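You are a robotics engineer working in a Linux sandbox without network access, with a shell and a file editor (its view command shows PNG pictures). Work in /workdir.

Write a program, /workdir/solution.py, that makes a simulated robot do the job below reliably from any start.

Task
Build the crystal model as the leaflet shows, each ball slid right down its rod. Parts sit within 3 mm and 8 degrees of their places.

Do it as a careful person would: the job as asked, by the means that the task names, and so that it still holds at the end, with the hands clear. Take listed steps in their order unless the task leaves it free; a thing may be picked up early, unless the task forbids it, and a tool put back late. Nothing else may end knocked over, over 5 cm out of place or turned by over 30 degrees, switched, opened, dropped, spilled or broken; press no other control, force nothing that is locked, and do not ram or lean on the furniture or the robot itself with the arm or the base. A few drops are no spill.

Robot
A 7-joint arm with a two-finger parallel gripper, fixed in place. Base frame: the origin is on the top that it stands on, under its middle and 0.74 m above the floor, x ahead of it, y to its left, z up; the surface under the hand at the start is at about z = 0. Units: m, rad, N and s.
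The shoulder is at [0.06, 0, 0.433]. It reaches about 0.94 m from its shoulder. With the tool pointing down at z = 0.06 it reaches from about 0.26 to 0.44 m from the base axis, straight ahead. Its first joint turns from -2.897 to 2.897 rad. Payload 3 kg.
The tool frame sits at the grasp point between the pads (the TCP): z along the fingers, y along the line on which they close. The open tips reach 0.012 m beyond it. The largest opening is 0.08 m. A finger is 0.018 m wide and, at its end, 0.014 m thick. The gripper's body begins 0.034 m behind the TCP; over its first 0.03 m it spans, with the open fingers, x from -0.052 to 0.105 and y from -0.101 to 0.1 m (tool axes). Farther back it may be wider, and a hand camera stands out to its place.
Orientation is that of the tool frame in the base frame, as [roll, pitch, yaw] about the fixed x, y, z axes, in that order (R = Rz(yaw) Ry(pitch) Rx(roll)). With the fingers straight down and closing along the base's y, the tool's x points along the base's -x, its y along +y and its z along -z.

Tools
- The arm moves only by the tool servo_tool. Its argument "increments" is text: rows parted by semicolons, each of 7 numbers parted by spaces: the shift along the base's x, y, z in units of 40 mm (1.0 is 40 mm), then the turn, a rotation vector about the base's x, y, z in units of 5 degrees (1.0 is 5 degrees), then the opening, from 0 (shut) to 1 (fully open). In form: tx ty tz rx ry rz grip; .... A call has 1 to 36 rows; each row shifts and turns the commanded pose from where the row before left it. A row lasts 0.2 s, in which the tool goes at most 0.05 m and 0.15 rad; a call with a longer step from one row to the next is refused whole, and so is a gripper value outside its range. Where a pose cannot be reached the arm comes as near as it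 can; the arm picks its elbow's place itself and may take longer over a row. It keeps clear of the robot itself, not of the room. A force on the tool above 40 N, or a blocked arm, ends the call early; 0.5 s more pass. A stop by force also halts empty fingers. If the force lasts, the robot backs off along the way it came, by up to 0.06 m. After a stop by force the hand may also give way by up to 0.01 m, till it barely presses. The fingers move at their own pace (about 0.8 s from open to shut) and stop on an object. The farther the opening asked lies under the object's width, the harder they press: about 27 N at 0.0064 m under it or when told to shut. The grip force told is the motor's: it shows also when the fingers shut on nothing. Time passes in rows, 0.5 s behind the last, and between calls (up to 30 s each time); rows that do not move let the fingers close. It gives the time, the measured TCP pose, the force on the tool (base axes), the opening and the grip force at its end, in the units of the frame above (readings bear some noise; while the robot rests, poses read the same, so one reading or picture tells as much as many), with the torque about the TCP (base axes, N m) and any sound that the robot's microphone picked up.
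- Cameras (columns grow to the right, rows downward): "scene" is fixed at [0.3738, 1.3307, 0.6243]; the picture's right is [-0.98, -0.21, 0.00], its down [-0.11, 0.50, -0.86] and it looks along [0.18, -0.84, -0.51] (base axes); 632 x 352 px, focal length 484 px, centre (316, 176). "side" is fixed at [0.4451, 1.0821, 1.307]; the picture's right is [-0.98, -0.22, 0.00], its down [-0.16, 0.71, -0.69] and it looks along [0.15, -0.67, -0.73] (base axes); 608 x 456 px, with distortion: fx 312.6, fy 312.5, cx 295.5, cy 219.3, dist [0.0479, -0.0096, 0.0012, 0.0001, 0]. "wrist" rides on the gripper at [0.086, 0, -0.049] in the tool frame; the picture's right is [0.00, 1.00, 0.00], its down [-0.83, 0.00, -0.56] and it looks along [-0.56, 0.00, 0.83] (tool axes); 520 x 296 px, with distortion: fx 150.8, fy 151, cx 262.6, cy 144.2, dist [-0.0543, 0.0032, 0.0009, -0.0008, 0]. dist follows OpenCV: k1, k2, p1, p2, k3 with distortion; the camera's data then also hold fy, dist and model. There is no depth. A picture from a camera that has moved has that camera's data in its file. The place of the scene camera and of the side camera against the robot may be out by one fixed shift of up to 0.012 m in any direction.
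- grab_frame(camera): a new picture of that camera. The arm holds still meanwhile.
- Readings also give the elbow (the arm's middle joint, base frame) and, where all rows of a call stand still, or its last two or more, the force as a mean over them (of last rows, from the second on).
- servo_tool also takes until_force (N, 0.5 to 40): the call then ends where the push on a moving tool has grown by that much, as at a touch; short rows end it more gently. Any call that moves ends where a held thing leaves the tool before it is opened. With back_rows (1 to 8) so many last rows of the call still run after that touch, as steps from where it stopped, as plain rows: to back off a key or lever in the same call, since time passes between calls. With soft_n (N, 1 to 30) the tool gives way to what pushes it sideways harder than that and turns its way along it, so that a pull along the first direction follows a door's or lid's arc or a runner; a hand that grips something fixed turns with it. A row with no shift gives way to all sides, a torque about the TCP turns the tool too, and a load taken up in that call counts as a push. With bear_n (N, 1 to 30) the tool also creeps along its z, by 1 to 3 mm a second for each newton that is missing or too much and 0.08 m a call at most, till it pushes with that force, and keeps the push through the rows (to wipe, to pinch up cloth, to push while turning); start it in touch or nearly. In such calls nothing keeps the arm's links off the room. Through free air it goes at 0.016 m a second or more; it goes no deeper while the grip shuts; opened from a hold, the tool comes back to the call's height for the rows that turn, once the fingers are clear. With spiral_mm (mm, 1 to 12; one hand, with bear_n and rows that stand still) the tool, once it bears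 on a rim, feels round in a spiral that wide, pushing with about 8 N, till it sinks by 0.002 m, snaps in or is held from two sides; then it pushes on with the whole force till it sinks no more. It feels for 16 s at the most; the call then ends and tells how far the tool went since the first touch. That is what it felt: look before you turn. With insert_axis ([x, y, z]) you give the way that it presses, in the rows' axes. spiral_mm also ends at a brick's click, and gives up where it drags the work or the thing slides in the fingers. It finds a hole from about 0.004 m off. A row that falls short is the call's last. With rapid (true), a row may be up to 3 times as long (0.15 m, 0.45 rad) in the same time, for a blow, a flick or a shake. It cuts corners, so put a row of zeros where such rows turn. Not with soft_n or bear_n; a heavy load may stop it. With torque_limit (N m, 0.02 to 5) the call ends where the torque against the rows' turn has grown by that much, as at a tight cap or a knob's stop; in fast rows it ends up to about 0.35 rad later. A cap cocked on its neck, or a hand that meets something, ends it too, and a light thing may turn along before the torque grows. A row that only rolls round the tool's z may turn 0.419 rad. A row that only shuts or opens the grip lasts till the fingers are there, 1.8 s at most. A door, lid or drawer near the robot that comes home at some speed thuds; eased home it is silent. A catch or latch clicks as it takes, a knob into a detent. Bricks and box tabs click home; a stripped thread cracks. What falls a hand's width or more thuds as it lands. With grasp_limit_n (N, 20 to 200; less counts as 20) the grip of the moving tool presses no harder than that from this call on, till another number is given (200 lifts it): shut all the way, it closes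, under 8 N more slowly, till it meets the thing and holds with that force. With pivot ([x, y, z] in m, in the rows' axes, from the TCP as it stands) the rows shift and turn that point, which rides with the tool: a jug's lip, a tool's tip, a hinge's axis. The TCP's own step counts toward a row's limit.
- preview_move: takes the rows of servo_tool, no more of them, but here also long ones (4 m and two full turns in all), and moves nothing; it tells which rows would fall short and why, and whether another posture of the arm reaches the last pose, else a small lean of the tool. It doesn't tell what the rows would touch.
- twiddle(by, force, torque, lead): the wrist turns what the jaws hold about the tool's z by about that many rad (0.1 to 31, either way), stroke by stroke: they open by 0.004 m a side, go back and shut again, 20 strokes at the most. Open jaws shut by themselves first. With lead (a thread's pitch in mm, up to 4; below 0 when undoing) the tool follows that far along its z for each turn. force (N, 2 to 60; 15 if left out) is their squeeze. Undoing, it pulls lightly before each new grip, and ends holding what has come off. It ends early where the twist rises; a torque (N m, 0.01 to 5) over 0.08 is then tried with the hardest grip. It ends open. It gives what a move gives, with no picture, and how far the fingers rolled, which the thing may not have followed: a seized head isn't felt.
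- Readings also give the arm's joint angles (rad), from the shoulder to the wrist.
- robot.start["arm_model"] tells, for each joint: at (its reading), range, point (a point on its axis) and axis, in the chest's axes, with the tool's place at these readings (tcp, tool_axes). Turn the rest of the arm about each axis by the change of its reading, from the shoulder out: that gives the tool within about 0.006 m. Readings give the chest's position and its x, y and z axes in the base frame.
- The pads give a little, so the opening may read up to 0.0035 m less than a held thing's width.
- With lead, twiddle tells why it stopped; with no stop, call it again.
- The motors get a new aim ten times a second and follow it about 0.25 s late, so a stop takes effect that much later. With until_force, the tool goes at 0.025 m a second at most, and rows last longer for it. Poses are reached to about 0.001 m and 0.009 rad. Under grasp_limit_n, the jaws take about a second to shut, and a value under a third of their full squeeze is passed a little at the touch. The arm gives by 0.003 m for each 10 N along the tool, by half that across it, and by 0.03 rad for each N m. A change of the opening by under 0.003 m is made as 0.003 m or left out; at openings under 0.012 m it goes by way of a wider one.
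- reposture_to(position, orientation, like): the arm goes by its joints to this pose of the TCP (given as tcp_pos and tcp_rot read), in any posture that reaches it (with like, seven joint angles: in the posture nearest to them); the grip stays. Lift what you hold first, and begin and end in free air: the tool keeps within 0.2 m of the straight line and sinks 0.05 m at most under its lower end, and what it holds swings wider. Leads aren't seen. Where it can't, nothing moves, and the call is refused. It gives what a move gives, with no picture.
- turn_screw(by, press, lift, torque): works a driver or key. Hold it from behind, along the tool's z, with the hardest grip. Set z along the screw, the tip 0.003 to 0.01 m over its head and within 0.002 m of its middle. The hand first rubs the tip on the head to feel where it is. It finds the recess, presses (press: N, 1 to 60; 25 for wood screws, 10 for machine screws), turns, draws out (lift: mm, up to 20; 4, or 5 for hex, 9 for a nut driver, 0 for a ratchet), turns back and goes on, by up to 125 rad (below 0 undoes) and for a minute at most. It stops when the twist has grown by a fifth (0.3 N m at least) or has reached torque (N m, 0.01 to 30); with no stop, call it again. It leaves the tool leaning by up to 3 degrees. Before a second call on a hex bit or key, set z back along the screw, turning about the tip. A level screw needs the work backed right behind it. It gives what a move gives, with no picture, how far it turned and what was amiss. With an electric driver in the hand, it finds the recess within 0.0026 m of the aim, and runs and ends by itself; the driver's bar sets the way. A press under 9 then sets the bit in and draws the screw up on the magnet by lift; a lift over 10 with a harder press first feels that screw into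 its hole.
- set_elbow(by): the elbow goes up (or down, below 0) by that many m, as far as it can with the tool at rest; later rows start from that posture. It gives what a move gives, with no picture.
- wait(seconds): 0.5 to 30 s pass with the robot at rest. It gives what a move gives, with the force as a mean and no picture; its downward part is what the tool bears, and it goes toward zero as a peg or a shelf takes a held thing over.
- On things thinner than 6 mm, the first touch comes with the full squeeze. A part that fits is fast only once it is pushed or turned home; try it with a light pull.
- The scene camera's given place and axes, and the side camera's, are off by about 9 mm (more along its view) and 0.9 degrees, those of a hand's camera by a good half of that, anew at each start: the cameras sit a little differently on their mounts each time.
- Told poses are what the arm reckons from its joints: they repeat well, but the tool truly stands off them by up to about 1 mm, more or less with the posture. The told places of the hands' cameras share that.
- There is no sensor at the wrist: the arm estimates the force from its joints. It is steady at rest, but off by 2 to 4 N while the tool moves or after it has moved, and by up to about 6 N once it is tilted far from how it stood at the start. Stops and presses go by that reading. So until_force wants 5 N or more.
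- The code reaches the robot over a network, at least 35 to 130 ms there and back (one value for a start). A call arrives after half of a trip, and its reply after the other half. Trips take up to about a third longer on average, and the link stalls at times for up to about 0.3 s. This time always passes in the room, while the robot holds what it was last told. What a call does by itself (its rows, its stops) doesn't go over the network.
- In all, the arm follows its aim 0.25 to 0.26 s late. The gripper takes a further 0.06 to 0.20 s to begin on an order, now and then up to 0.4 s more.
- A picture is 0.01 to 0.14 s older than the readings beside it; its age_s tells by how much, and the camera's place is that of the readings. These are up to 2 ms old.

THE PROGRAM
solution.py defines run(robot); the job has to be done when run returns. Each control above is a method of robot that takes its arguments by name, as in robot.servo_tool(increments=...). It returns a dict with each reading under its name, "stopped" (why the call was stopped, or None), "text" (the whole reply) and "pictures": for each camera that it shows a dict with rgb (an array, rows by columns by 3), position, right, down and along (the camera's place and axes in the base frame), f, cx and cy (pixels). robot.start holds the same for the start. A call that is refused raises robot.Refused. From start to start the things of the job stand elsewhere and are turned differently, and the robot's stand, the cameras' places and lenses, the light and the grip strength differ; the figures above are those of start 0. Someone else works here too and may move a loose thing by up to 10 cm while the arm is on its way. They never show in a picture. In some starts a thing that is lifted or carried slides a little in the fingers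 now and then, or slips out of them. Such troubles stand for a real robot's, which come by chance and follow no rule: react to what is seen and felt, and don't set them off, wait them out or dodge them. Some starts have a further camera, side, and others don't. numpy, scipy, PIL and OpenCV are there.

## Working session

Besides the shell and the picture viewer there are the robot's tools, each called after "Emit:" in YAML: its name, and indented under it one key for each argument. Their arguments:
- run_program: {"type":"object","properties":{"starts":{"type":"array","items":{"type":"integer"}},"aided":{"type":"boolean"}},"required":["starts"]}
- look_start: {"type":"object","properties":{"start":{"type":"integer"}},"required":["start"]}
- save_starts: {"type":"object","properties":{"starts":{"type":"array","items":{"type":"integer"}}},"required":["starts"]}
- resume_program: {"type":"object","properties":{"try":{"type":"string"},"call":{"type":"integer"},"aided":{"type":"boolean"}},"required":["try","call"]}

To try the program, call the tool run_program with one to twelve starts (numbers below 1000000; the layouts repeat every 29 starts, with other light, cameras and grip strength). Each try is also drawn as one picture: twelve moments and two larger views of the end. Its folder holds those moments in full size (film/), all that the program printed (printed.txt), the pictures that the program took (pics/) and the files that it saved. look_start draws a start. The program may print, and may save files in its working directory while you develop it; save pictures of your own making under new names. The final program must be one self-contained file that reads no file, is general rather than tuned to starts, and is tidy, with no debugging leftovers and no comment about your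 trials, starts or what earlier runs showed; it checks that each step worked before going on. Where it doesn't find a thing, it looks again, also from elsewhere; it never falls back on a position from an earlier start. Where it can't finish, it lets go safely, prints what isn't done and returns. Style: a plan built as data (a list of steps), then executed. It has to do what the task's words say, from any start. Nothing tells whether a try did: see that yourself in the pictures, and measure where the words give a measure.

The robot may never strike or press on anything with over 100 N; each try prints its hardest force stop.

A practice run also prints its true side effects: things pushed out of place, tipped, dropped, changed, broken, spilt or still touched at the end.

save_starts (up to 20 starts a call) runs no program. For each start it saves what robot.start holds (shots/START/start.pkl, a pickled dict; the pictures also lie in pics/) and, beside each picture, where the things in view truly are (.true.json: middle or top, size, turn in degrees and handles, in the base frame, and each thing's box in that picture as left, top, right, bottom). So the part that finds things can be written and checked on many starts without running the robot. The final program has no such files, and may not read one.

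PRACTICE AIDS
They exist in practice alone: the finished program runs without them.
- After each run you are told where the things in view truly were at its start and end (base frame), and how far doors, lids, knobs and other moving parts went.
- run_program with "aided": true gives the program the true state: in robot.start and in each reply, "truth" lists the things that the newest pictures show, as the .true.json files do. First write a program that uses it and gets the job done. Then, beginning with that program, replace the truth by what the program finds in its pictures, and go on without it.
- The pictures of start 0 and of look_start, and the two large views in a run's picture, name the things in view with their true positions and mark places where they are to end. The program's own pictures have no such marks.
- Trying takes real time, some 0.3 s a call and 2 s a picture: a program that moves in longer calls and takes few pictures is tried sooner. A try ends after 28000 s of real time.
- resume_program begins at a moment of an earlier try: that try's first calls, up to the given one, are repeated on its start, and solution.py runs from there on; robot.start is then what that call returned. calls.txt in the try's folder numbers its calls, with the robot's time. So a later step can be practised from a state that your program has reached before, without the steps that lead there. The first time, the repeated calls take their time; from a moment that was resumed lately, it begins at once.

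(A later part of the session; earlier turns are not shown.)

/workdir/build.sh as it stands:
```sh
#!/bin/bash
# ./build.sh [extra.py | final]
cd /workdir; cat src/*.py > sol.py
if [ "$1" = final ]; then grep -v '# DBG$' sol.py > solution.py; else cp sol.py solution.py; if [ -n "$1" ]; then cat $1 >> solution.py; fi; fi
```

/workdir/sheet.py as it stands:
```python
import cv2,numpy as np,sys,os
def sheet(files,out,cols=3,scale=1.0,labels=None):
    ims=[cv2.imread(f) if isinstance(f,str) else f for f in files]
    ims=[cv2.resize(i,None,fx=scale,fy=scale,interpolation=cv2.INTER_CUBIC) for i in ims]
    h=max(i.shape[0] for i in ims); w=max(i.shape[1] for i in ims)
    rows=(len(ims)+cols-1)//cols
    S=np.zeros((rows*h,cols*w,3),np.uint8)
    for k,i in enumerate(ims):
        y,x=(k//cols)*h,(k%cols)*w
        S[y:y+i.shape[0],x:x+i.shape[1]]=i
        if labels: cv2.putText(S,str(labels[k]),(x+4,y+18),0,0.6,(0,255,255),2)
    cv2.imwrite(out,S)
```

```bash
cd /workdir && cat src/f_base.py src/g_scene.py
```

```text
# ---------------------------------------------------------------- the bench from above

class Chart:
    """A square grid on the bench round a middle point."""
    CELL, COUNT = 0.004, 320

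    def __init__(self, middle):
        self.corner = middle * LEVEL - self.CELL * self.COUNT / 2 * LEVEL
        x, y = np.meshgrid(np.arange(self.COUNT), np.arange(self.COUNT), indexing="ij")
        self.points = self.corner + self.CELL * np.stack([x, y, 0 * x], -1)

    def at(self, layer, points):
        cells = (points - self.corner)[..., :2] / self.CELL
        values = ndimage.map_coordinates(layer, cells.reshape(-1, 2).T, order=1, mode="nearest")
        return values.reshape(points.shape[:-1])

    def colours(self, views, height):
        """Log brightness, redness and blueness of the plane at this height, and where it was seen."""
        points, layers = self.points + height * UP, []
        for view in views:
            rgb = np.log(view.sample(view.rgb, points) + 3)
            layer = np.stack([rgb[..., 1], rgb[..., 0] - rgb[..., 1], rgb[..., 2] - rgb[..., 1]], -1)
            seen = view.shows(points) & (unit(view.place - points)[..., 2] > 0.55)
            usual = seen & (np.abs(reach_of(points) - 0.72) < 0.16) & (length(points - view.place) < 0.55)
            if usual.sum() > 500:
                bright = layer[usual][layer[usual][:, 0] > np.percentile(layer[usual][:, 0], 30)]
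                layers.append(np.where(seen[..., None], layer - np.median(bright, 0), np.inf))
        layers = np.sort(layers, 0)
        count = np.isfinite(layers).sum(0, keepdims=True)
        low, high = (np.take_along_axis(layers, np.maximum(k, 0), 0)[0] for k in ((count - 1) // 2, count // 2))
        return np.where(count[0] > 0, (low + high) / 2, 0).astype(np.float32), count[0, ..., 0] > 0

    def rectangles(self, layer, half, wanted):
        """The best places (score, middle, yaw) of rectangles in which the layer is higher than round about."""
        size = int((length(half) + 0.025) / self.CELL)
        local = self.CELL * np.stack(np.meshgrid(*2 * [np.arange(-size, size + 1)], indexing="ij"), -1)
        yaws, scores = np.arange(0, np.pi / 2 if half[0] == half[1] else np.pi, np.radians(3)), []
        for yaw in yaws:
            x, y = np.moveaxis(local @ turn(yaw * UP)[:2, :2], -1, 0)
            sides = []
            for out, along, (far, wide) in ((x, y, half), (-x, y, half), (y, x, half[::-1]), (-y, x, half[::-1])):
                kernel = (far - out) * np.exp(-((out - far) / 0.008) ** 2) * (np.abs(along) < wide)
                inner, outer = np.maximum(kernel, 0), np.maximum(-kernel, 0)
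                sides.append(cv2.filter2D(layer, -1, inner / inner.sum() - outer / outer.sum()))
            scores.append(0.5 * np.min(sides, 0) + 0.5 * np.mean(sides, 0))
        scores, found = np.array(scores) * (np.abs(reach_of(self.points) - 0.69) < 0.18), []
        for _ in range(wanted):
            k, i, j = np.unravel_index(np.argmax(scores), scores.shape)
            found.append((scores[k, i, j], self.points[i, j], yaws[k]))
            scores[:, length(self.points - self.points[i, j]) < 2 * half[1]] = 0
        return found


# ---------------------------------------------------------------- the model's base

def plate_marks(view, place, axes, blobs, reach):
    """Points on the plate's outline: (point, way across the edge, offset seen that way, weight)."""
    out = np.repeat(heading(np.arange(4) * np.pi / 2), 20, 0) @ axes.T
    along = np.cross(axes[:, 2], out)
    points = place + PLATE_HALF * out + np.tile(np.linspace(-0.078, 0.078, 20), 4)[:, None] * along
    points = points + axes[:, 2] * np.where(dot(view.place - points, out) < 0, PLATE_TOP, PLATE_FOOT)[:, None]
    way = unit(np.cross(along, points - view.place))
    way *= np.sign(dot(way, out))[:, None]
    pixel = view.pixel(points)
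    steps = np.arange(-reach - 2, reach + 2.1, 0.25)
    line = points[:, None] + (pixel[:, None] * steps)[..., None] * way[:, None]
    light = np.mean([view.sample(view.light, line + s * along[:, None]).sum(-1) for s in (-0.002, 0, 0.002)], 0)
    rise = np.diff(light, axis=1)
    first = np.argmax(np.diff(np.log(light + 0.01), axis=1), 1)
    rise = rise * (np.abs(np.arange(rise.shape[1]) - first[:, None] - 1) < 8)
    strength = rise.max(1) / (np.take_along_axis(light, first[:, None], 1)[:, 0] + 0.01)
    good = view.shows(points, blobs) & view.frames(line).all(1) & (strength > 0.06)
    offset = peak(rise, steps[:-1] + 0.125) * pixel
    return points[good], way[good], offset[good], 1 / (0.35 * pixel[good])


def rod_marks(view, place, axes, bare_from, blobs, reach):
    """Points on the middle lines of the rods where these are bare, in the form of plate_marks."""
    local = np.array([[*tip[:2], z] for tip, low in zip(TIPS, bare_from)
                      for z in np.arange(tip[2] - 0.006, low + 0.004, -0.005)])
    points = place + local @ axes.T
    way = np.cross(axes[:, 2], unit(points - view.place))
    slant, way = length(way), unit(way)
    pixel = view.pixel(points)
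    steps = np.arange(-reach - 1, reach + 1.1, 0.25)
    half = np.maximum(ROD_RADIUS, 1.1 * pixel)[:, None]
    edges = []
    for side in (-half, half):
        line = points[:, None] + (side + pixel[:, None] * steps)[..., None] * way[:, None]
        light = np.mean([view.sample(view.light, line + s * axes[:, 2]) for s in (-0.002, 0, 0.002)], 0)
        edges.append(length(np.diff(light, axis=1)) / (length(light).mean(1, keepdims=True) + 0.02))
    both = np.sqrt(edges[0] * edges[1])
    good = view.shows(points, blobs) & (slant > 0.25) & (both.max(1) > 0.035)
    offset = peak(both, steps[:-1] + 0.125, span=5) * pixel
    return points[good], way[good], offset[good], 1 / (0.4 * pixel[good])


def fit_base(views, place, axes, bare_from, blobs):
    """The base's pose refined on its edges and rods, and the share of the marks that agree with it."""
    for reach in (6.0, 3.0, 1.5, 1.5):
        marks = [plate_marks(view, place, axes, b, reach) for view, b in zip(views, blobs)]
        if reach < 4:
            marks += [rod_marks(view, place, axes, bare_from, b, min(reach, 2.0)) for view, b in zip(views, blobs)]
        points, way, offset, weight = (np.concatenate(column) for column in zip(*marks))
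        if len(points) < 20:
            return place, axes, 0.0
        slopes = np.hstack([way, np.cross(points - place, way)])
        lean = np.cross(axes[:, 2], UP)
        priors, wanted = np.eye(6)[2:5] / np.array([[0.001], [0.0012], [0.0012]]), np.r_[0, 0, -place[2], lean]
        change = np.zeros(6)
        for scale in (3 * reach, 2 * reach, reach, 1.5, 1.5):
            trust = weight / np.hypot(1, (offset - slopes @ change) * weight / scale)
            change = np.linalg.lstsq(np.vstack([slopes * trust[:, None], priors]),
                                     np.r_[offset * trust, priors @ wanted], rcond=None)[0]
        place, axes = place + change[:3], turn(change[3:]) @ axes
    return place, axes, np.mean(np.abs(offset - slopes @ change) * weight < 1.5)


# ---------------------------------------------------------------- what is on the bench

class Scene:
    """The loose parts, the base with what is on its rods, and the heights that the arm has to stay over."""

    def __init__(self):
        self.parts, self.trays = [], []
        self.stacks = [[] for _ in TIPS]
        self.base_place, self.base_axes = None, None
        self.chart = self.relief = self.room = None
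        self.blocked_poses = []

    @property
    def steps_done(self):
        return sum(map(len, self.stacks))

    def free_rods(self, step):
        return tuple(rod for rod in step.rods if step not in self.stacks[rod])

    def on_rod(self, rod, step):
        return Part(step.kind, TIPS[rod] * LEVEL + step.height * UP, UP).moved(self.base_place, self.base_axes)

    def tip(self, rod):
        return self.base_place + self.base_axes @ TIPS[rod]

    def others(self, part):
        """The loose parts but for this one."""
        return [other for other in self.parts if part is None or length(other.centre - part.centre) > 0.012]

    def missing(self, colour, held):
        """How many of the balls of a colour that are still needed aren't known."""
        known = self.parts + ([held] if held else [])
        needed = sum(step.kind.colour == colour for step in PLAN[self.steps_done:])
        return needed - sum(part.kind.colour == colour for part in known)

    def part_blobs(self, without=None):
        mounted = [self.on_rod(rod, step) for rod, stack in enumerate(self.stacks) for step in stack]
        return np.concatenate([part.blobs() for part in self.others(without) + mounted] + [np.zeros((0, 4))])

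    def obstacles(self, without=None, rod=None):
        """Spheres for all that stands on the bench, but for one part or one rod; parts are drawn out downward."""
        rods = [[*(self.tip(k) - depth * UP), ROD_RADIUS] for k in range(len(TIPS)) if k != rod
                for depth in (0.002, 0.009, 0.018, 0.03, 0.045, 0.06, 0.08, 0.1, 0.125, 0.15)]
        pegs = [[*(peg + (PEG_TOP - 0.003) * UP), 0.003] for middle, axes in self.trays for peg in middle + PEGS @ axes.T
                if without is None or length((peg - without.centre) * LEVEL) > 0.012]
        parts = self.part_blobs(without)
        return np.concatenate([parts, parts - [0, 0, 0.025, 0], np.array(rods + pegs)])

    def refit_base(self, views, held=None):
        """Refines the base's pose where it still stands about there."""
        bare_from = [stack[-1].height + stack[-1].kind.above if stack else low
                     for stack, low in zip(self.stacks, COLLARS)]
        blobs = [np.concatenate([self.part_blobs()] + ([held.moved(v.tool_place, v.tool_axes).blobs()] if held else []))
                 for v in views]
        place, axes, agreement = fit_base(views, self.base_place, self.base_axes, bare_from, blobs)
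        note("   base", (place + axes @ TIPS[0] - self.tip(0)) * 1000, agreement)  # DBG
        if agreement > 0.6:
            self.base_place, self.base_axes = place, axes
        return agreement > 0.6

    def map(self, views, sightings, step):
        """Finds everything anew, and sees whether the step's part is on a rod. False where the base isn't found."""
        balls = locate_balls(views, sightings)
        centres = [centre for _, centre in balls]
        if self.chart is None:
            self.chart = Chart(np.median(centres, 0))
        colours, seen = self.chart.colours(views, 0.01)
        if not self.find_base(views, colours):
            return False
        found = self.chart.rectangles(np.clip(colours[..., 1] - colours[..., 2], 0, 0.2), TRAY_HALF, 2)
        self.trays = [self.tray(middle, yaw, centres) for score, middle, yaw in found if score > 0.04]
        self.map_bench(colours, seen, centres)
        for rod in self.free_rods(step):
            centre, support = locate_ball(views, step.kind.colour, self.on_rod(rod, step).centre)
            if support > 1.6 and length(centre - self.on_rod(rod, step).centre) < 0.003:
                self.stacks[rod].append(step)
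                break
        self.parts, others = [], []
        for colour, centre in balls:
            taken = np.concatenate([self.part_blobs()[:, :3]] + [[other] for _, other in others])
            if self.chart.at(self.relief, centre) < 0.03 and length(taken - centre).min(initial=1) > 0.016:
                stemmed = standing_stem(colour, centre, views)
                if stemmed:
                    self.parts.append(stemmed)
                else:
                    others.append((colour, centre))
        blobs = self.part_blobs()
        self.parts += [identify(colour, centre, views, blobs) for colour, centre in others]
        return True

    def clues(self, views, colour):
        """A few places where several views show this colour and no known part explains it; the likeliest first."""
        ground = self.chart.points[(self.relief < 0.1) & in_reach(self.chart.points)]
        points = np.concatenate([ground + height * UP for height in (0.016, 0.032, 0.048)])
        hits = np.array([view.sample(view.masks[colour], points) * view.frames(points) for view in views])
        points, hits, blobs = points[hits.sum(0) > 1.2], hits[:, hits.sum(0) > 1.2], self.part_blobs()
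        seen = np.array([view.shows(points, blobs) for view in views])
        unexplained = (length(points[:, None] - blobs[:, :3]) > blobs[:, 3] + 0.01).all(1)
        score, found = unexplained * (hits * seen).sum(0) / (seen.sum(0) + 1), []
        while len(found) < 3 and score.max(initial=0) > 0.35:
            near = length(points - points[np.argmax(score)]) < 0.035
            found.append(np.average(points[near], 0, score[near] ** 4))
            note("   clue", colour, found[-1], score.max())  # DBG
            score[near] = 0
        return found

    def find_base(self, views, colours):
        _, place, yaw = self.chart.rectangles(-np.clip(colours[..., 0], -0.8, 0), np.full(2, PLATE_HALF), 1)[0]
        options = [turn((yaw + k * np.pi / 2) * UP) for k in range(4)]
        before = options[0] if self.base_axes is None else self.base_axes
        self.base_place, self.base_axes = place, max(options, key=lambda axes: axes[:, 0] @ before[:, 0])
        return self.refit_base(sorted(views, key=lambda view: length(view.place - place))[:5])

    @staticmethod
    def tray(middle, yaw, centres):
        """A tray's frame, the way round in which more balls sit on its pegs."""
        def seated(axes):
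            return sum(length((middle + PEGS @ axes.T - centre) * LEVEL).min() < 0.008 for centre in centres)

        return middle, max(turn(yaw * UP), turn((yaw + np.pi) * UP), key=seated)

    def map_bench(self, colours, seen, balls):
        """What doesn't look like the bench top, a tray or the base is taken to be tall."""
        def rectangle(middle, axes, half):
            return (np.abs(((points - middle) @ axes)[..., :2]) < half).all(-1)

        points, (bright, red, blue) = self.chart.points, np.moveaxis(colours, -1, 0)
        bench = seen & (reach_of(points) > 0.45) & (red - blue < 0.045) & (np.abs(blue) < 0.06) & (bright > -0.6)
        bench = ndimage.binary_opening(bench, iterations=2)
        plates = [(self.base_place, self.base_axes, PLATE_HALF, PLATE_TOP)]
        plates += [(middle, axes, TRAY_HALF, TRAY_TOP) for middle, axes in self.trays]
        relief = np.zeros(bench.shape)
        for middle, axes, half, top in plates:
            bench |= rectangle(middle, axes, half + 0.016)
            relief[rectangle(middle, axes, half + 0.004)] = top
        for centre in balls:
            bench |= length((points - centre) * LEVEL) < 0.022
        labels, _ = ndimage.label(bench)
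        bench = ndimage.binary_fill_holes(labels == np.argmax(np.bincount(labels[bench])))
        off = ndimage.distance_transform_edt(~bench) * Chart.CELL
        leaflet = np.minimum(1.6 * off, 0.28) * (reach_of(points) < 0.53)
        self.relief = np.max([relief, np.clip(10 * (off - 0.014), 0, 0.165), leaflet], 0)
        self.room = ndimage.distance_transform_edt(bench & (relief == 0)) * Chart.CELL

    def unchanged(self, view, near):
        """Whether the balls round a point are seen where they were, with none added."""
        known = [part for part in self.parts if length((part.centre - near) * LEVEL) < 0.16]
        for part in known:
            toward = part.centre + 1.2 * part.kind.radius * unit(view.place - part.centre)
            rim = toward + 0.7 * part.kind.radius * circle(unit(view.place - part.centre), 6)
            if view.shows(rim, self.part_blobs(part)).all():
                seen = sight(view, part.centre, part.kind.colour)
                if not seen or seen.miss(part.centre) > 0.004:
                    note("   gone", part.kind.name, part.centre, seen and seen.miss(part.centre))  # DBG
                    return False
        balls = self.part_blobs()[:, :3]
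        for seen in (seen for each in BALL_HEIGHTS.items() for seen in find_balls(view, *each)):
            if seen.support > 0.6 and length((seen.centre - near) * LEVEL) < 0.16:
                if self.chart.at(self.relief, seen.centre) < 0.03 and seen.miss(balls).min() > 0.008:
                    note("   new", seen.colour, seen.centre)  # DBG
                    return False
        return True
```

```bash
cd /workdir && cat src/h_plan.py
```

```text
# ---------------------------------------------------------------- choosing poses

YAWS = np.radians(np.arange(0, 360, 5))
PICK_TILTS = np.radians(np.arange(0, 41, 5))
TURN_TILTS = np.radians(np.arange(-26, 50, 5))
TRAVEL_HEIGHT = 0.235
COMFORT = 0.008


@dataclass
class Move:
    """The tool axes to take a part; if it goes on the bench, the spot and the tool axes there. See margin for `room`."""
    room: float
    part: Part = None
    axes: np.ndarray = None
    spot: np.ndarray = None
    turned: np.ndarray = None


def best_move(moves):
    return max(moves, key=lambda move: move.room, default=Move(-np.inf))


def hand_boxes(opening):
    """Rows of (x from, x to, |y| from, |y| to, z from, z to) in the tool frame; the first is a fingertip."""
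    gap = opening / 2
    return np.array([[-0.009, 0.009, gap, gap + 0.015, -0.008, 0.012],
                     [-0.0105, 0.0105, gap, gap + 0.021, -0.022, -0.008],
                     [-0.0105, 0.0105, gap, gap + 0.0265, -0.036, -0.022],
                     [-0.022, 0.022, -0.101, 0.101, -0.05, -0.034],
                     [-0.027, 0.027, -0.105, 0.105, -0.07, -0.05],
                     [-0.032, 0.032, -0.105, 0.105, -0.127, -0.07],
                     [-0.052, -0.025, -0.018, 0.018, -0.085, -0.045],
                     [0.08, 0.108, -0.014, 0.014, -0.075, -0.045],
                     [0.03, 0.09, -0.008, 0.008, -0.11, -0.06],
                     [-0.045, 0.045, -0.095, 0.095, -0.16, -0.1]])


def soften(gap):
    """The relief is a cautious guess, so a shortfall under it counts for less than a sure touch."""
    return np.where(gap < -0.003, -0.003 + 0.05 * (gap + 0.003), gap)


def hand_gaps(scene, places, axes, opening, obstacles):
    """The least distance of the hand from the obstacles and the relief, for each pose."""
    obstacles = obstacles[length((obstacles[:, :3] - places.mean(0)) * LEVEL) < 0.25 + np.ptp(places, axis=0).max()]
    local = ((obstacles[:, :3] - places[:, None]) @ axes).astype(np.float32)
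    local[..., 1] = np.abs(local[..., 1])
    gaps = []
    for k, box in enumerate(hand_boxes(opening).astype(np.float32)):
        outside = np.maximum(box[::2] - local, local - box[1::2])
        gap = length(np.maximum(outside, 0)) + np.minimum(outside.max(-1), 0) - obstacles[:, 3]
        edge = np.linspace(*box[2:4], int((box[3] - box[2]) / 0.03) + 2)
        corners = np.array([[x, sign * y, box[5]] for x in box[:2] for y in edge for sign in (1, -1)])
        points = places[:, None] + corners @ axes.transpose(0, 2, 1)
        over = (points[..., 2] - scene.chart.at(scene.relief, points)).min(1)
        gaps += [gap.min(1, initial=1.0), soften(over * (2.5 if k == 0 else 1))]
    return np.min(gaps, 0)


def arm_gaps(scene, places, axes, forearm, obstacles):
    """The same for the wrist and the forearm."""
    centres = np.concatenate([places[:, None] - np.array([[0.17], [HAND_LENGTH]]) * axes[:, None, :, 2], forearm], 1)
    radii, tall = np.r_[0.065, 0.065, FOREARM_BLOBS[:, 2]], obstacles[obstacles[:, 2] > 0.07]
    gaps = length(centres[:, :, None] - tall[:, :3]) - tall[:, 3] - radii[:, None]
    points = centres[:, :, None] + radii[:, None, None] * np.vstack([unit(circle(UP, 8) - UP), -UP])
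    return np.minimum(gaps.min((1, 2)), soften((points[..., 2] - scene.chart.at(scene.relief, points)).min((1, 2))))


def margin(scene, places, axes, opening, obstacles):
    """How safely the hand can come down to these poses: 1 and more is comfortable, below 0 it touches."""
    shape = places.shape[:-1]
    places, axes = places.reshape(-1, 3), np.broadcast_to(axes, shape + (3, 3)).reshape(-1, 3, 3)
    posture = posture_for(places, axes)
    above = posture_for(places * LEVEL + np.maximum(places[:, 2:] + 0.06, TRAVEL_HEIGHT + 0.03) * UP, axes)
    gaps = np.minimum(hand_gaps(scene, places, axes, opening, obstacles),
                      arm_gaps(scene, places, axes, posture.forearm, obstacles))
    ease = np.minimum(posture.ease, above.ease)
    room = np.minimum(gaps / COMFORT, np.where(ease > 0, ease, 4 * ease - 1))
    for place, blocked in scene.blocked_poses:
        alike = (length((places - place) * LEVEL) < 0.02) & ((axes * blocked).sum((1, 2)) > 1 + 2 * np.cos(0.3))
        room = np.where(alike, np.minimum(room, 0.3) - 0.3, room)
    return room.reshape(shape)


def tool_place(part, axes):
    """Where the TCP has to be to take the part with these tool axes."""
    if not part.hold:
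        return part.centre - (0.004 if part.kind.radius < 0.017 else 0.002) * axes[..., 2]
    place = part.grip_point - 0.003 * axes[..., 2]
    fingertip = place[..., 2] + 0.012 * axes[..., 2, 2] - 0.009 * np.abs(axes[..., 2, 0])
    floor = part.centre[2] - part.kind.depth(part.axis[2])
    return place + np.maximum(floor + 0.003 - fingertip, 0)[..., None] * UP


def in_hand(part, axes):
    return part.within(tool_place(part, axes), axes)


def opening_for(part):
    return part.width + (0.014 if part.hold else 0.009)


def insertion(kind):
    """How far a part goes on its rod before the fingers let go."""
    return 0.026 if kind.stemmed else 0.0125


def pick_margins(scene, part, axes):
    own_stems = part.blobs()[1:] if not part.hold else np.zeros((0, 4))
    return margin(scene, tool_place(part, axes), axes, opening_for(part), np.vstack([scene.obstacles(part), own_stems]))


def thread_margins(scene, part, rod, held_mouth, axes):
    """Margins at the end of threading, for a part whose lower mouth is at `held_mouth` in the tool frame."""
    places = scene.tip(rod) - insertion(part.kind) * UP - (axes @ held_mouth[..., None])[..., 0]
    return margin(scene, places, axes, opening_for(part), scene.obstacles(rod=rod))


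def choose_pick(scene, parts, rods):
    """The move for one of these upright parts that leaves most room at the pick and at one of the rods."""
    parts, axes = [replace(part, hold=part.kind.hold) for part in parts], tool_axes(YAWS[:, None], PICK_TILTS)
    mouths = (parts[0].mouth - tool_place(parts[0], axes))[..., None, :] @ axes
    at_rod = np.max([thread_margins(scene, parts[0], rod, mouths[..., 0, :], axes) for rod in rods], (0, 1))
    options = []
    for part in parts:
        room = np.minimum(pick_margins(scene, part, axes), at_rod)
        score = np.minimum(room, 1) + 0.1 * np.minimum(room, 3) - 0.3 * np.abs(PICK_TILTS - np.radians(15))
        best = np.unravel_index(np.argmax(score), score.shape)
        # Far parts go first where they can: the centre rod takes them with the hand at any tilt.
        far = 4 * (reach_of(part.centre) - 0.7) * (rods == CENTRE and room[best] > 0.35)
        options.append((score[best] + far, Move(room[best], part, axes[best])))
    return max(options, key=lambda option: option[0])[1]


def upright_axes(held, yaws):
    """Tool axes, turned about the vertical by `yaws`, with which the held part stands upright."""
    level = tool_axes(0.0, 0.0)
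    return turn(yaws[:, None] * UP) @ turn_onto(level @ held.axis, UP) @ level


def choose_rod(scene, held, rods):
    """The rod and tool axes with most room and a good view of the base: (margin, rod, axes)."""
    axes, options = upright_axes(held, YAWS), []
    for rod in rods:
        room = thread_margins(scene, held, rod, held.mouth, axes)
        inward = unit((scene.tip(0) - scene.tip(rod)) * LEVEL)
        score = np.minimum(room, 1) + 0.1 * np.minimum(room, 2) + 0.08 * axes[..., 0] @ inward
        options.append((score.max(), room[np.argmax(score)], rod, axes[np.argmax(score)]))
    return max(options, key=lambda option: option[0])[1:]


def free_spots(scene, part):
    """Places on the bare bench, well within reach and away from everything but this part."""
    points, room = scene.chart.points[::8, ::8].reshape(-1, 3), scene.room[::8, ::8].ravel()
    others = length((points[:, None] - scene.part_blobs(part)[:, :3]) * LEVEL).min(1, initial=1.0)
    score = np.minimum(np.minimum(room, others - 0.025), 0.07) - np.maximum(np.abs(reach_of(points) - 0.64) - 0.09, 0)
    score -= 0.02 * length(points - part.centre)
    best = np.argsort(-score)[:20]
    return points[best[score[best] > score.max() - 0.02]]


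def resting_place(held, spot, axes):
    """Where the TCP is when the held part touches the bench with its middle over the spot."""
    kind, axis = held.kind, heading(0.0) if held.axis is None else axes @ held.axis
    middle = axes @ held.centre + (kind.above - kind.below) / 2 * axis * LEVEL
    return spot - middle + (kind.depth(axis[..., 2]) + 0.0005)[..., None] * UP


def choose_spot(scene, part, held, spots, turned, onward=np.inf):
    """Of these spots and tool axes, those with most room to set a part down: (margin, spot, axes)."""
    places = resting_place(held, spots[:, None], turned)
    room = np.minimum(margin(scene, places, turned, opening_for(held), scene.obstacles(part)), onward)
    spot, k = np.unravel_index(np.argmax(room), room.shape)
    return room[spot, k], spots[spot], turned[k]


def grips_along(part):
    """Ways to take a lying part with the closing line square to its bore: (part with the end to go up, yaw)."""
    kind = part.kind
    ends = (part.axis, -part.axis) if kind.reversible else (part.axis,)
    if not kind.stemmed:
        return [(replace(part, axis=end), azimuth(side)) for end in ends for side in ends]
    holds = np.arange(kind.above - 0.012, 0.6 * kind.above, -0.01)
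    return [(replace(part, axis=end, hold=hold), azimuth(-end)) for end in ends for hold in holds]


def choose_turn(scene, part):
    """The best move that takes a lying part and stands it on the bench."""
    spots, moves = free_spots(scene, part), []
    lowest, slack = (np.radians(-58), 0.001) if part.kind.stemmed else (TURN_TILTS[0], np.radians(18))
    for grip, yaw in grips_along(part):
        for axes, room in zip(tool_axes(yaw, TURN_TILTS), pick_margins(scene, grip, tool_axes(yaw, TURN_TILTS))):
            held = in_hand(grip, axes)
            wanted = np.arctan2(held.axis[0], -held.axis[2])
            tilt = np.clip(wanted, lowest, TURN_TILTS[-1])
            if room > max(0, best_move(moves).room) and abs(wanted - tilt) < slack:
                there, spot, turned = choose_spot(scene, part, held, spots, tool_axes(YAWS[::2], tilt))
                moves.append(Move(min(room, there, 0.8) - 0.5 * abs(wanted - tilt), grip, axes, spot, turned))
    return best_move(moves)


def choose_carry(scene, part):
    """The best move that takes a part as it is to a handier spot, and a lying one round to a handier heading."""
    spots, yaws, onward = free_spots(scene, part), YAWS[::2], np.inf
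    grips = [(replace(part, hold=part.kind.hold * part.upright), tool_axes(yaws[:, None], PICK_TILTS))]
    if part.axis is not None and not part.upright:
        lies, onward = azimuth(part.axis) + yaws, []
        for lie in (lies, lies + np.pi) if part.kind.reversible else (lies,):
            places = spots[:, None] + 0.03 * part.kind.stemmed * heading(lie) + 0.02 * UP
            onward.append(margin(scene, places, tool_axes(lie + np.pi, np.radians(45)), 0.04, scene.obstacles(part)))
        onward = np.max(onward, 0)
        grips += [(grip, tool_axes(yaw, PICK_TILTS)) for grip, yaw in grips_along(part) if grip.hold]
    picks = []
    for grip, axes in grips:
        room = np.minimum(pick_margins(scene, grip, axes), 1) - 0.1 * PICK_TILTS - 0.15 * (grip.hold and not part.upright)
        picks += [Move(score, grip, pick) for score, pick in zip(room.ravel(), axes.reshape(-1, 3, 3))]
    moves = []
    for pick in sorted(picks, key=lambda pick: -pick.room)[:12]:
        turned = turn(yaws[:, None] * UP) @ pick.axes
        there, spot, turned = choose_spot(scene, part, in_hand(pick.part, pick.axes), spots, turned, onward)
        moves.append(replace(pick, room=min(there, pick.room + 0.01 * there), spot=spot, turned=turned))
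    return best_move(moves)


def choose_look(scene, point, yaw, eye, nearest):
    """A tool pose for a low and close view of a point from one side, or None. `eye` is the camera's place on the tool."""
    tilts, distances = np.radians([-10, 0, 10, 20])[:, None], nearest + np.array([0, 0.03, 0.06, 0.1, 0.15, 0.2])
    axes = tool_axes(yaw, tilts + 0 * distances)
    places = point - axes @ eye - distances[:, None] * tool_axes(yaw, tilts - np.radians(42))[..., 2]
    usable = margin(scene, places, axes, 0.04, scene.obstacles()) > 1
    best = np.unravel_index(np.argmin(np.where(usable, distances + 0.2 * np.abs(tilts + 0.05), np.inf)), usable.shape)
    return (places[best], axes[best]) if usable[best] else None
```

```bash
cd /workdir && cat src/i_job.py
```

```text
# ---------------------------------------------------------------- the work

# (reach, bearing from the work's middle, height, camera's side from outward, tilt), angles in degrees
SURVEY = [(0.55, 0, 0.42, -180, 0), (0.62, -22, 0.33, -205, 10), (0.62, 22, 0.33, -155, 10),
          (0.70, 22, 0.28, -75, 20), (0.70, -22, 0.28, -85, 15), (0.73, -22, 0.28, 0, 25),
          (0.70, 0, 0.30, 0, 25), (0.73, 24, 0.28, 5, 25)]
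# Shifts (camera's side, closing line) of the aim at one try after another to get on a rod.
FEELERS = [(0, 0), (0, 0), (0.0015, 0), (-0.0015, 0), (0, 0.0015), (0, -0.0015)]
ATTEMPTS = 8


class Trouble(Exception):
    """Things aren't as they were thought to be; a new look at the bench may help."""


class BadGrip(Trouble):
    """The part in the hand has to be set down and taken anew."""


class GivenUp(Exception):
    """The job can't go on."""


class Builder:
    def __init__(self, robot):
        self.robot, self.arm, self.mount, self.scene = robot, Arm(robot), Mount(), Scene()
        self.mount.learn(robot.start["pictures"]["wrist"], self.arm.place, self.arm.axes)
        self.held = self.middle = None
        self.calibrated = self.informed = False

    # -- moving

    def go(self, arrived, what):
        """Raises Trouble unless a move went through with the held part still in the hand."""
        if self.held and not self.holding():
            name, self.held = self.held.kind.name, None
            note("DROP", name, what, self.arm.place, self.arm.reply["time_s"] - self.taken)  # DBG
            raise Trouble(f"the {name} has slipped out")
        if not arrived:
            raise Trouble(f"{what} was blocked")

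    def holding(self):
        return -0.0055 < self.arm.width - self.held.width < 0.003

    def clear_height(self):
        if not self.held:
            return TRAVEL_HEIGHT + 0.015
        return TRAVEL_HEIGHT + length(self.held.centre) + self.held.kind.below

    def rise(self):
        aim = self.arm.aim[0]
        if aim[2] < self.clear_height() - 0.001:
            self.go(self.arm.line(aim * LEVEL + self.clear_height() * UP), "the way up")

    def travel(self, place, axes):
        """Goes over the rods to a place above this one."""
        self.rise()
        self.go(self.arm.swing(place * LEVEL + max(place[2], self.clear_height()) * UP, axes), "the way across")
        self.go(self.arm.rest(), "the way across")

    def descend(self, place, axes=None, gently=False):
        limits = {"speed": 0.025, "until_force": 9} if gently else {"speed": 0.1}
        arrived = self.arm.line(place, axes, rest=3, **limits)
        if not arrived and (not self.held or self.holding()):
            self.scene.blocked_poses.append((place, self.arm.axes))
        self.go(arrived, "the way down")

    # -- looking

    def look(self):
        reply = self.robot.grab_frame(camera="wrist")
        picture = reply["pictures"]["wrist"]
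        self.mount.learn(picture, self.arm.place, self.arm.axes)
        self.truth = reply.get("truth", [])  # DBG
        self.shots = getattr(self, "shots", 0) + 1  # DBG
        record(self.shots, self.truth, self.mount.error, self.held and (self.held.kind.name, self.held.centre, self.held.axis, self.held.hold), self.arm.reply["time_s"], self.arm.width, (self.arm.place, self.arm.axes))  # DBG
        return View(picture, self.mount)

    def true(self, part):  # DBG
        near = [t for t in self.truth if t["name"] == part.kind.name]  # DBG
        if near:  # DBG
            shift = (part.kind.above - part.kind.below) / 2 * (UP if part.axis is None else part.axis)  # DBG
            t = min(near, key=lambda t: length(t["centre"] - part.centre - shift))  # DBG
            return "true err %s tilt %s" % (np.round((part.centre + shift - t["centre"]) * 1000, 1), t["tilt"])  # DBG
        return ""  # DBG

    def find_work(self):
        """The bearing of the work: between the red and the green balls, as seen from about there."""
        angle = bearing(self.arm.place)
        elsewhere = [0.5 * angle, 0.0, -0.7, 0.7]
        for _ in range(8):
            self.travel(polar(0.5, angle, 0.42), tool_axes(angle + np.pi, 0.0))
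            view, groups = self.look(), []
            for colour in ("red", "green"):
                balls = [seen.at_height(0.022) for seen in find_balls(view, colour) if seen.support > 0.5]
                bearings = [bearing(ball) for ball in balls if reach_of(ball) > 0.55]
                groups += [np.median(bearings)] if len(bearings) > 1 else []
            note("work", angle, groups)  # DBG
            if len(groups) == 2 and np.ptp(groups) < 1.0 and abs(np.mean(groups) - angle) < 0.4:
                return np.mean(groups)
            if groups and abs(np.mean(groups) - angle) > 0.1:
                angle += np.clip(np.mean(groups) - angle, -0.6, 0.6)
            elif elsewhere:
                angle = elsewhere.pop(0)
        raise GivenUp("the kit wasn't found")

    def survey(self, step):
        """Looks the bench over and finds everything anew; looks from further places while the step's part is missing."""
        if self.middle is None:
            self.middle = self.find_work()
        views, sightings, colour = [], [], step.kind.colour
        for shift in (0, 0.15, -0.15):
            for reach, side, height, yaw, tilt in SURVEY:
                angle = self.middle + shift + np.radians(side)
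                self.travel(polar(reach, angle, height), tool_axes(angle + np.radians(yaw), np.radians(tilt)))
                views.append(self.look())
                sightings += [seen for each in BALL_HEIGHTS.items() for seen in find_balls(views[-1], *each)]
            self.calibrated = self.calibrated or calibrate(self.mount, sightings)
            self.informed = self.calibrated and self.scene.map(views, sightings, step)
            if self.informed:
                self.middle = bearing(self.scene.base_place)
                self.follow_clues(views)
                note("survey", self.mount.error, self.mount.shift, "".join(p.kind.name[0] + ("" if p.upright else "?") for p in self.scene.parts), len(self.scene.trays), "#", self.shots)  # DBG
                if self.scene.missing(colour, self.held) <= 0 or any(part.kind is step.kind for part in self.scene.parts):
                    return
        if not self.informed:
            raise Trouble("the model's base wasn't found")

    def follow_clues(self, views):
        """Takes a closer look where a missing ball may be."""
        for colour in RADIUS:
            for clue in self.scene.clues(views, colour) if self.scene.missing(colour, self.held) > 0 else ():
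                part = self.inspect(colour, clue, 0.22)
                if part and length(self.scene.part_blobs()[:, :3] - part.centre).min(initial=1) > 0.016:
                    self.scene.parts.append(part)
                if self.scene.missing(colour, self.held) <= 0:
                    break

    def inspect(self, colour, point, nearest=0.14):
        """Looks at a ball that is about here from several sides; gives its part, or None."""
        views = []
        for yaw in np.radians([-240, -180, -120, -60, 0]) + bearing(point):
            pose = choose_look(self.scene, point, yaw, self.mount.place, nearest + 0.1 * bool(self.held))
            if pose:
                self.arm.opening = self.arm.opening if self.held else 0.04
                self.travel(*pose)
                self.descend(*pose)
                views.append(self.look())
        nearby = [seen.centre for view in views for seen in find_balls(view, colour, point[2])]
        for guess in [point] + sorted(nearby, key=lambda centre: length(centre - point))[:2]:
            centre, support = locate_ball(views, colour, guess)
            if support > 1 and length(centre - point) < 0.04:
                blobs = self.scene.part_blobs(Part(None, point, None))
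                part = standing_stem(colour, centre, views) or identify(colour, centre, views, blobs)
                note("  inspect", part.kind.name, part.centre, part.axis, self.true(part), "#", self.shots)  # DBG
                return part
        return None

    def look_round(self, part):
        """Brings what is known of a loose part up to date."""
        found = self.inspect(part.kind.colour, part.centre)
        if found is None or len(self.scene.others(found)) < len(self.scene.others(part)):
            raise Trouble(f"a {part.kind.name} has gone")
        self.scene.parts = self.scene.others(part) + [found]
        return found

    # -- handling

    def take(self, move):
        """Picks a part up; it is measured twice on the way down."""
        part, axes, name = replace(move.part), move.axes, move.part.kind.name
        self.travel(tool_place(part, axes), axes)
        high = self.look()
        if not self.scene.unchanged(high, part.centre):
            raise Trouble("the parts have been moved")
        self.arm.opening = opening_for(part)
        self.descend(tool_place(part, axes) + 0.035 * UP, gently=move.room < 0.6)
        seen = sight(self.look(), part.centre, part.kind.colour, 4.0)
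        if not seen or not seen.fits(part.centre, 0.005):
            raise Trouble(f"the {name} isn't where it was")
        note("  low", (seen.centre - part.centre) * 1000, round(float(seen.support), 2), "#", self.shots)  # DBG
        part.centre = seen.at_height((part.centre[2] + seen.centre[2]) / 2)
        note("   ", self.true(part))  # DBG
        place = tool_place(part, axes)
        self.arm.line(place + 0.026 * UP, speed=0.04)
        if not self.arm.line(place, speed=0.025, rest=2, until_force=8) and length(self.arm.place - place) > 0.004:
            self.scene.blocked_poses.append((place, axes))
            note("    met", (self.arm.place - place) * 1000, self.arm.force)  # DBG
            raise Trouble(f"the fingers met something beside the {name}")
        note("    at", (self.arm.place - place) * 1000, self.arm.reply["stopped"] or "")  # DBG
        self.held = part.within(self.arm.place, self.arm.axes)
        self.arm.grip(0.0)
        if not self.holding():
            self.let_go()
            raise Trouble(f"the {name} wasn't caught")
        self.taken = self.arm.reply["time_s"]  # DBG
        self.scene.parts = self.scene.others(part)
        self.go(self.arm.line(self.arm.aim[0] + 0.024 * UP, speed=0.04), "the way up")
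        note("    got", self.arm.width, self.arm.force)  # DBG

    def check_held(self, view):
        """Measures the part in the hand anew; gives how far its ball has shifted."""
        before, now = self.held, examine(view, self.held)
        if now is None:
            raise BadGrip(f"the {before.kind.name} isn't seen in the hand")
        self.held = now
        note("   held", now.centre * 1000, "moved", (now.centre - before.centre) * 1000, "lean", np.degrees((view.tool_axes @ now.axis)[:2] @ unit(view.tool_axes[:2, :2].T).T).round(1) if now.axis is not None else None, self.true(now.moved(view.tool_place, view.tool_axes)), "#", self.shots)  # DBG
        return length(now.centre - before.centre)

    def let_go(self):
        self.arm.grip(opening_for(self.held) + 0.001)
        self.held = None

    def put_down(self, spot, axes):
        """Sets the held part on the bench, and gives it as it is thought to lie."""
        self.travel(resting_place(self.held, spot, axes), axes)
        self.held = examine(self.look(), self.held) or self.held
        if self.held.hold and (axes @ self.held.axis)[2] > 0.95:
            axes = turn_onto(axes @ self.held.axis, UP) @ axes
        place = resting_place(self.held, spot, axes)
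        self.descend(place + 0.12 * UP, axes)
        self.descend(place + 0.025 * UP, gently=True)
        self.held = examine(self.look(), self.held) or self.held
        self.go(self.arm.line(resting_place(self.held, spot, axes), speed=0.02, rest=1, until_force=6) or True, "")
        part = replace(self.held.moved(self.arm.place, self.arm.axes), hold=0.0)
        note("   put", part.centre, part.axis, self.true(part), self.arm.force, "#", self.shots)  # DBG
        self.let_go()
        self.arm.rest(1.0)
        self.go(self.arm.line(self.arm.aim[0] + 0.03 * UP, speed=0.04), "the way up")
        self.scene.parts.append(part)
        return part

    def lay_aside(self):
        """Sets the held part down on the nearest free spot, the way up that it is."""
        part = self.held.moved(self.arm.place, self.arm.axes)
        turned = turn(YAWS[::2, None] * UP) @ self.arm.axes
        self.put_down(*choose_spot(self.scene, part, self.held, free_spots(self.scene, part), turned)[1:])

    def shift(self, move):
        """Takes a part, sets it down elsewhere and sees how it lies there."""
        if move.room < -0.4:
            raise Trouble("the hand has no room to take the part")
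        note("shift", move.part.kind.name, move.part.centre, move.part.axis, move.part.hold, move.room, move.spot, np.degrees(np.arcsin([move.axes[2, 0], move.turned[2, 0]])))  # DBG
        self.take(move)
        return self.look_round(self.put_down(move.spot, move.turned))

    def find_lying(self, kind):
        """A part of this kind among the balls of its colour, each looked at closely."""
        candidates = [part for part in self.scene.parts if part.kind.colour == kind.colour]
        for candidate in sorted(candidates, key=lambda part: (part.upright, part.kind is not kind)):
            part = self.look_round(candidate)
            if part.kind is kind:
                return part
        raise Trouble(f"no {kind.name} is in sight")

    def fetch(self, kind, rods):
        """Gets an upright part of this kind into the hand, held so that it can go on one of the rods."""
        part = None
        for _ in range(ATTEMPTS):
            upright = [each for each in self.scene.parts if each.kind is kind and each.upright]
            if upright:
                move = choose_pick(self.scene, upright, rods)
                note("pick", kind.name, move.part.centre, "r", reach_of(move.part.centre), "room", move.room, "tilt", np.degrees(np.arcsin(move.axes[2, 0])), "t", self.arm.reply["time_s"])  # DBG
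                carry = choose_carry(self.scene, move.part) if move.room < 0.45 else move
                if carry.room <= move.room + 0.1 and move.room >= -0.4:
                    return self.take(move)
                part = self.shift(carry)
            elif part is None or part.kind is not kind:
                part = self.find_lying(kind)
            else:
                move = choose_turn(self.scene, part) if part.axis is not None else Move(-np.inf)
                part = self.shift(move if move.room > 0.25 else choose_carry(self.scene, part))
        raise Trouble(f"the {kind.name} couldn't be stood up")

    # -- threading

    def over_rod(self, rod, axes):
        """The pose in which the held part's lower end is on the rod's tip."""
        lean = axes @ self.held.axis
        if angle_between(lean, UP) > np.radians(1.5 if self.held.kind.stemmed else 5):
            axes = turn_onto(lean, UP) @ axes
        return self.scene.tip(rod) - axes @ self.held.mouth, axes

    def approach(self, rods):
        """Brings the held part over one of the rods; gives the rod and the view from there."""
        for _ in range(3):
            room, rod, axes = choose_rod(self.scene, self.held, rods)
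            note("  rod", rod, room)  # DBG
            if room < 0:
                break
            self.travel(*self.over_rod(rod, axes))
            view = self.look()
            self.check_held(view)
            if not self.scene.refit_base([view], self.held):
                raise Trouble("the base isn't where it was")
            axes = self.over_rod(rod, axes)[1]
            if thread_margins(self.scene, self.held, rod, self.held.mouth, axes) > min(room, 1) - 0.25:
                return rod, view
        raise BadGrip("the hand has no clear way to the rod")

    def push_on(self, place, depth):
        """Lowers the held part from the rod's tip, giving way sideways as it goes on; gives how far it got."""
        goal, sunk = place - depth * UP, 0.0
        for _ in range(3):
            arrived = self.arm.line(goal, speed=0.015, until_force=6)
            note("    in", (self.arm.place - place) * 1000, self.arm.force, "" if arrived else "STOP")  # DBG
            self.go(True, "")
            before, sunk = sunk, place[2] - self.arm.place[2]
            if arrived or sunk > 0.75 * depth or sunk < before + 0.0015:
                break
            goal = self.arm.place * LEVEL + goal[2] * UP
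        return sunk

    def thread(self, rods):
        """Lowers the held part on to one of the rods and lets it slide; gives the rod."""
        rod, high = self.approach(rods)
        depth = insertion(self.held.kind)
        for feeler in FEELERS:
            place, axes = self.over_rod(rod, self.arm.aim[1])
            if thread_margins(self.scene, self.held, rod, self.held.mouth, axes) < -0.25:
                break
            self.descend(place + 0.014 * UP, axes)
            view = self.look()
            self.check_held(view)
            if not self.scene.refit_base([high, view], self.held):
                raise Trouble("the base has been moved")
            place, axes = self.over_rod(rod, axes)
            place = place + unit(axes[:, :2].T * LEVEL).T @ feeler
            self.go(self.arm.line(place + 0.003 * UP, axes, speed=0.02, rest=1), "the way to the rod")
            note("    over", (self.arm.place - place) * 1000)  # DBG
            sunk = self.push_on(place, depth)
            if sunk - self.check_held(self.look()) > 0.6 * depth:
                self.let_go()
                return rod
            note("    RETRY")  # DBG
            self.go(self.arm.line(self.arm.aim[0] + (sunk + 0.01) * UP, speed=0.03), "the way up")
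        raise BadGrip(f"the {self.held.kind.name} wouldn't go on its rod")

    def seated(self, rod, step):
        """Whether the part is seen right down its rod."""
        wanted = self.scene.on_rod(rod, step).centre
        self.go(self.arm.line(self.arm.aim[0] + 0.04 * UP, speed=0.08, rest=2), "the way up")
        for side in (None, -45, -135, -225, 0):
            if side is not None:
                yaw = bearing(wanted) + np.radians(side)
                self.travel(wanted + 0.03 * heading(yaw), tool_axes(yaw, np.radians(10)))
            seen = sight(self.look(), wanted, step.kind.colour)
            note("  seat", side, seen and ((seen.centre - wanted) * 1000, round(float(seen.miss(wanted)) * 1000, 1), seen.support), self.true(self.scene.on_rod(rod, step)), "#", self.shots)  # DBG
            if seen and seen.fits(wanted, 0.0025):
                return True
        return False

    # -- steps

    def attempt(self, step):
        rods = self.scene.free_rods(step)
        if self.held is None:
            self.fetch(step.kind, rods)
        try:
            rod = self.thread(rods)
        except BadGrip:
            self.lay_aside()
            raise
        if not self.seated(rod, step):
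            raise Trouble(f"the {step.kind.name} isn't seen down its rod")
        self.scene.stacks[rod].append(step)

    def do(self, step):
        """Puts one part on the model."""
        done = self.scene.steps_done
        for _ in range(ATTEMPTS):
            try:
                if not self.informed:
                    self.survey(step)
                if self.scene.steps_done == done:
                    self.attempt(step)
                return
            except Trouble as trouble:
                print(f"Looking again: {trouble}.")
                note("TROUBLE", trouble, self.arm.reply["stopped"], self.arm.width, self.arm.reply["time_s"], "#", self.shots)  # DBG
                self.informed = False
        raise GivenUp(f"the {step.kind.name} couldn't be put on {step.where}")

    def withdraw(self):
        """Sets down what is still in the hand, and takes the hand clear."""
        for _ in range(3):
            with suppress(Trouble):
                if self.held:
                    self.lay_aside()
                return self.rise()


def run(robot):
    builder = Builder(robot)
    try:
        for step in PLAN:
            builder.do(step)
        print("The model is built.")
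    except (GivenUp, robot.Refused) as reason:
        left = Counter(PLAN[builder.scene.steps_done:])
        print(f"Stopped: {reason}. Not done:", "; ".join(f"{n} x {s.kind.name} on {s.where}" for s, n in left.items()))
    finally:
        builder.withdraw()
```

```bash
cd /workdir && cat dev/smoke.py dev/rl.py dev/ed.py dev/n.sh; ls runs dev
```

```text
"""replays a run's pictures through solution.py with an ideal arm: smoke.py RUN[:START] [shots]"""
import sys,os,runpy;sys.path.insert(0,'/workdir/dev')
from rl import *
from scipy.spatial.transform import Rotation as Ro
d=rundir(*[int(v) for v in sys.argv[1].split(':')]);F=files(d);N=int(sys.argv[2]) if len(sys.argv)>2 else 15
s=int(d.split('start')[-1]);st=pickle.load(open(f'/workdir/shots/{s}/start.pkl','rb'))
class End(BaseException):pass
class R:
    class Refused(Exception):pass
    start=st;k=0;p=np.array(st['tcp_pos']);R=Ro.from_euler('xyz',st['tcp_rot']);w=.08;asked=.08
    def r(s): return dict(tcp_pos=list(s.p),tcp_rot=list(s.R.as_euler('xyz')),contact_force=[0,0,0],gripper_width=s.w,gripper_force=0,stopped=None,text='',time_s=0.)
    def servo_tool(s,increments,**k):
        for row in increments.split(';'):
            v=np.array(row.split(),float);s.p=s.p+v[:3]*.04;s.R=Ro.from_rotvec(np.radians(v[3:6]*5))*s.R
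            if v[6]>0: s.w=s.asked=v[6]*.08
            else: s.w=0.0125 if s.asked<.03 else s.asked-.011
        return s.r()
    def reposture_to(s,position,orientation,like): s.p=np.array(position);s.R=Ro.from_euler('xyz',orientation);return s.r()
    def wait(s,seconds): return s.r()
    def grab_frame(s,camera):
        s.k+=1
        if s.k>N: raise End
        return dict(pictures={'wrist':pic(F[s.k])})
os.makedirs('/tmp/sm',exist_ok=True);os.chdir('/tmp/sm');os.system('rm -f *')
try: runpy.run_path('/workdir/solution.py')['run'](R())
except End: print('smoke ok')
import sys,glob,json,pickle,re;sys.path.insert(0,'/workdir')
import numpy as np,cv2
from sheet import sheet
def rundir(n,s=None): return sorted(glob.glob('/workdir/runs/%03d_start%s'%(n,'*' if s is None else s)))[0]
def files(d): return sorted(glob.glob(d+'/pics/*_wrist.png'),key=lambda f:int(f.split('/')[-1].split('_')[0]))
def pic(f):
    j=json.load(open(f[:-3]+'json'));j['rgb']=cv2.imread(f)[...,::-1].copy();return j
def crop(f,box,z):
    x0,y0,x1,y1=box
    return cv2.resize(cv2.imread(f)[y0:y1,x0:x1],None,fx=z,fy=z,interpolation=cv2.INTER_CUBIC)
def main():
    # rl.py RUN[:START] out zoom x0,y0,x1,y1 cols shots...
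    a=sys.argv;d=rundir(*[int(v) for v in a[1].split(':')]);F=files(d)
    box=[int(v) for v in a[4].split(',')];ks=[int(v) for v in a[6:]]
    sheet([crop(F[k],box,float(a[3])) for k in ks],a[2],int(a[5]),1.0,ks)
def records(d):
    out={}
    try: f=open(d+'/looks.pkl','rb')
    except FileNotFoundError: return out
    while True:
        try: r=pickle.load(f);out[r[0]]=r
        except EOFError: return out
class Run:
    """views, truth and held part by shot number"""
    def __init__(s,n,start):
        import sol,os
        s.d=rundir(n,start);s.F=files(s.d);s.R=records(s.d);s.start=start
        p=f'/workdir/shots/{start}/start.pkl'
        s.mount=sol.Mount()
        if s.R and len(s.R[1])>6:
            for k in sorted(s.R): s.mount.learn(pic(s.F[k]),*s.R[k][6])
        else:
            st=pickle.load(open(p,'rb'));s.mount.learn(st['pictures']['wrist'],*sol.tool_pose(st))
        if s.R: s.mount.error=s.R[max(s.R)][2]
        s.K={k.name:k for k in (sol.RED,sol.BLUE,sol.GREEN,sol.LONG_GREEN)}
    def view(s,k):
        import sol;return sol.View(pic(s.F[k]),s.mount)
    def held(s,k):
        import sol;h=s.R[k][3];return h and sol.Part(s.K[h[0]],*h[1:])
    def truth(s,k,name,near):
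        T=[t for t in s.R[k][1] if t['name']==name]
        return min(T,key=lambda t:np.linalg.norm(t['centre']-near)) if T else None
if __name__=='__main__': main()
def sub(f,a,b):
    s=open('/workdir/src/'+f).read(); assert s.count(a)==1,(f,s.count(a),a); open('/workdir/src/'+f,'w').write(s.replace(a,b))
def swap(f,start,end,new):
    s=open('/workdir/src/'+f).read(); i=s.index(start); j=s.index(end,i+1) if end else len(s); open('/workdir/src/'+f,'w').write(s[:i]+new+s[j:])
#!/bin/bash
# n.sh RUN START : notes, short
grep -v -e '^   id' -e '^   support' -e '^   st ' /workdir/runs/$(printf %03d $1)_start$2/notes.txt | sed 's/stopped in row [0-9]*: the force on the tool changed.*/STOP/; s/  */ /g; s/\[ /[/g; s/ \]/]/g; s/\(\.[0-9]\)[0-9][0-9][0-9]\b/\1/g' 
dev:
ed.py
geo.py
lib0.py
n.sh
p_move.py
rl.py
smoke.py
src_ctx3
t_axis.py
t_axis2.py
t_ba.py
t_ba2.py
t_base.py
t_base0.py
t_bias.py
t_blue.py
t_dim.py
t_id.py
t_id2.py
t_inv.py
t_kin.py
t_map0.py
t_mouth.py
t_prof.py
t_rim.py
t_rim2.py
t_scene.py
t_thr.py

runs:
003_start0
004_start0
005_start0
005_start13
005_start2
005_start23
005_start24
005_start9
006_start0
007_start0
008_start2
009_start0
009_start1
009_start13
009_start23
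009_start24
009_start3
009_start4
009_start5
010_start0
010_start1
010_start13
010_start23
010_start24
010_start3
010_start4
010_start5
```

```bash
cd /workdir && ./build.sh && (time python dev/smoke.py 10:23 22) 2>&1 | tail -20; cat /tmp/sm/notes.txt | grep -v -e '^   id' -e '^   st' | tail -40
```

```text
Looking again: the parts have been moved.
smoke ok

real	0m14.502s
user	0m13.807s
sys	0m0.277s
work 0.235 [0.5232910467893634, -0.12614392918436762]
   support [('r', 7.7), ('r', 7.6), ('r', 7.5), ('r', 6.9), ('g', 6.5), ('g', 5.8), ('r', 5.7), ('g', 5.5), ('g', 5.4), ('r', 5.4), ('g', 4.4), ('g', 3.6), ('g', 3.6), ('g', 3.5), ('b', 4.4)]
   base [-1.379   0.0369  0.2603] 0.846
   ss green [0.7593 0.0123 0.0251] -0.180 0.000
   ss green [ 0.7622 -0.0697  0.025 ] -0.175 0.000
   ss green [ 0.7606 -0.1858  0.0252] -0.161 0.003
   ss green [ 0.7614 -0.1278  0.0252] -0.174 0.002
   ss blue [0.7098 0.3717 0.0495] 0.277 0.277
   ss green [ 0.7217 -0.2299  0.0165] 0.146 0.146
   ss green [ 0.6954 -0.1269  0.0249] 0.161 0.161
   ss green [ 0.6963 -0.069   0.0247] 0.159 0.159
   ss green [ 0.6969 -0.011   0.0247] 0.159 0.159
survey [ 0.0044  0.0044  0.0072 -0.0095  0.0038  0.0105] [ 0.0011 -0.0016 -0.0027] tllllrrrrppr?ppr 2 # 9
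pick red ball [0.7756 0.3135 0.0213] r 0.781 room 0.870 tilt 15.000 t 0.000
   gone two-stemmed blue ball [0.7098 0.3717 0.0495] None
TROUBLE the parts have been moved None 0.080 0.000 # 10
   support []
   base [ 6.4316  3.7397 -0.5451] 0.170
```

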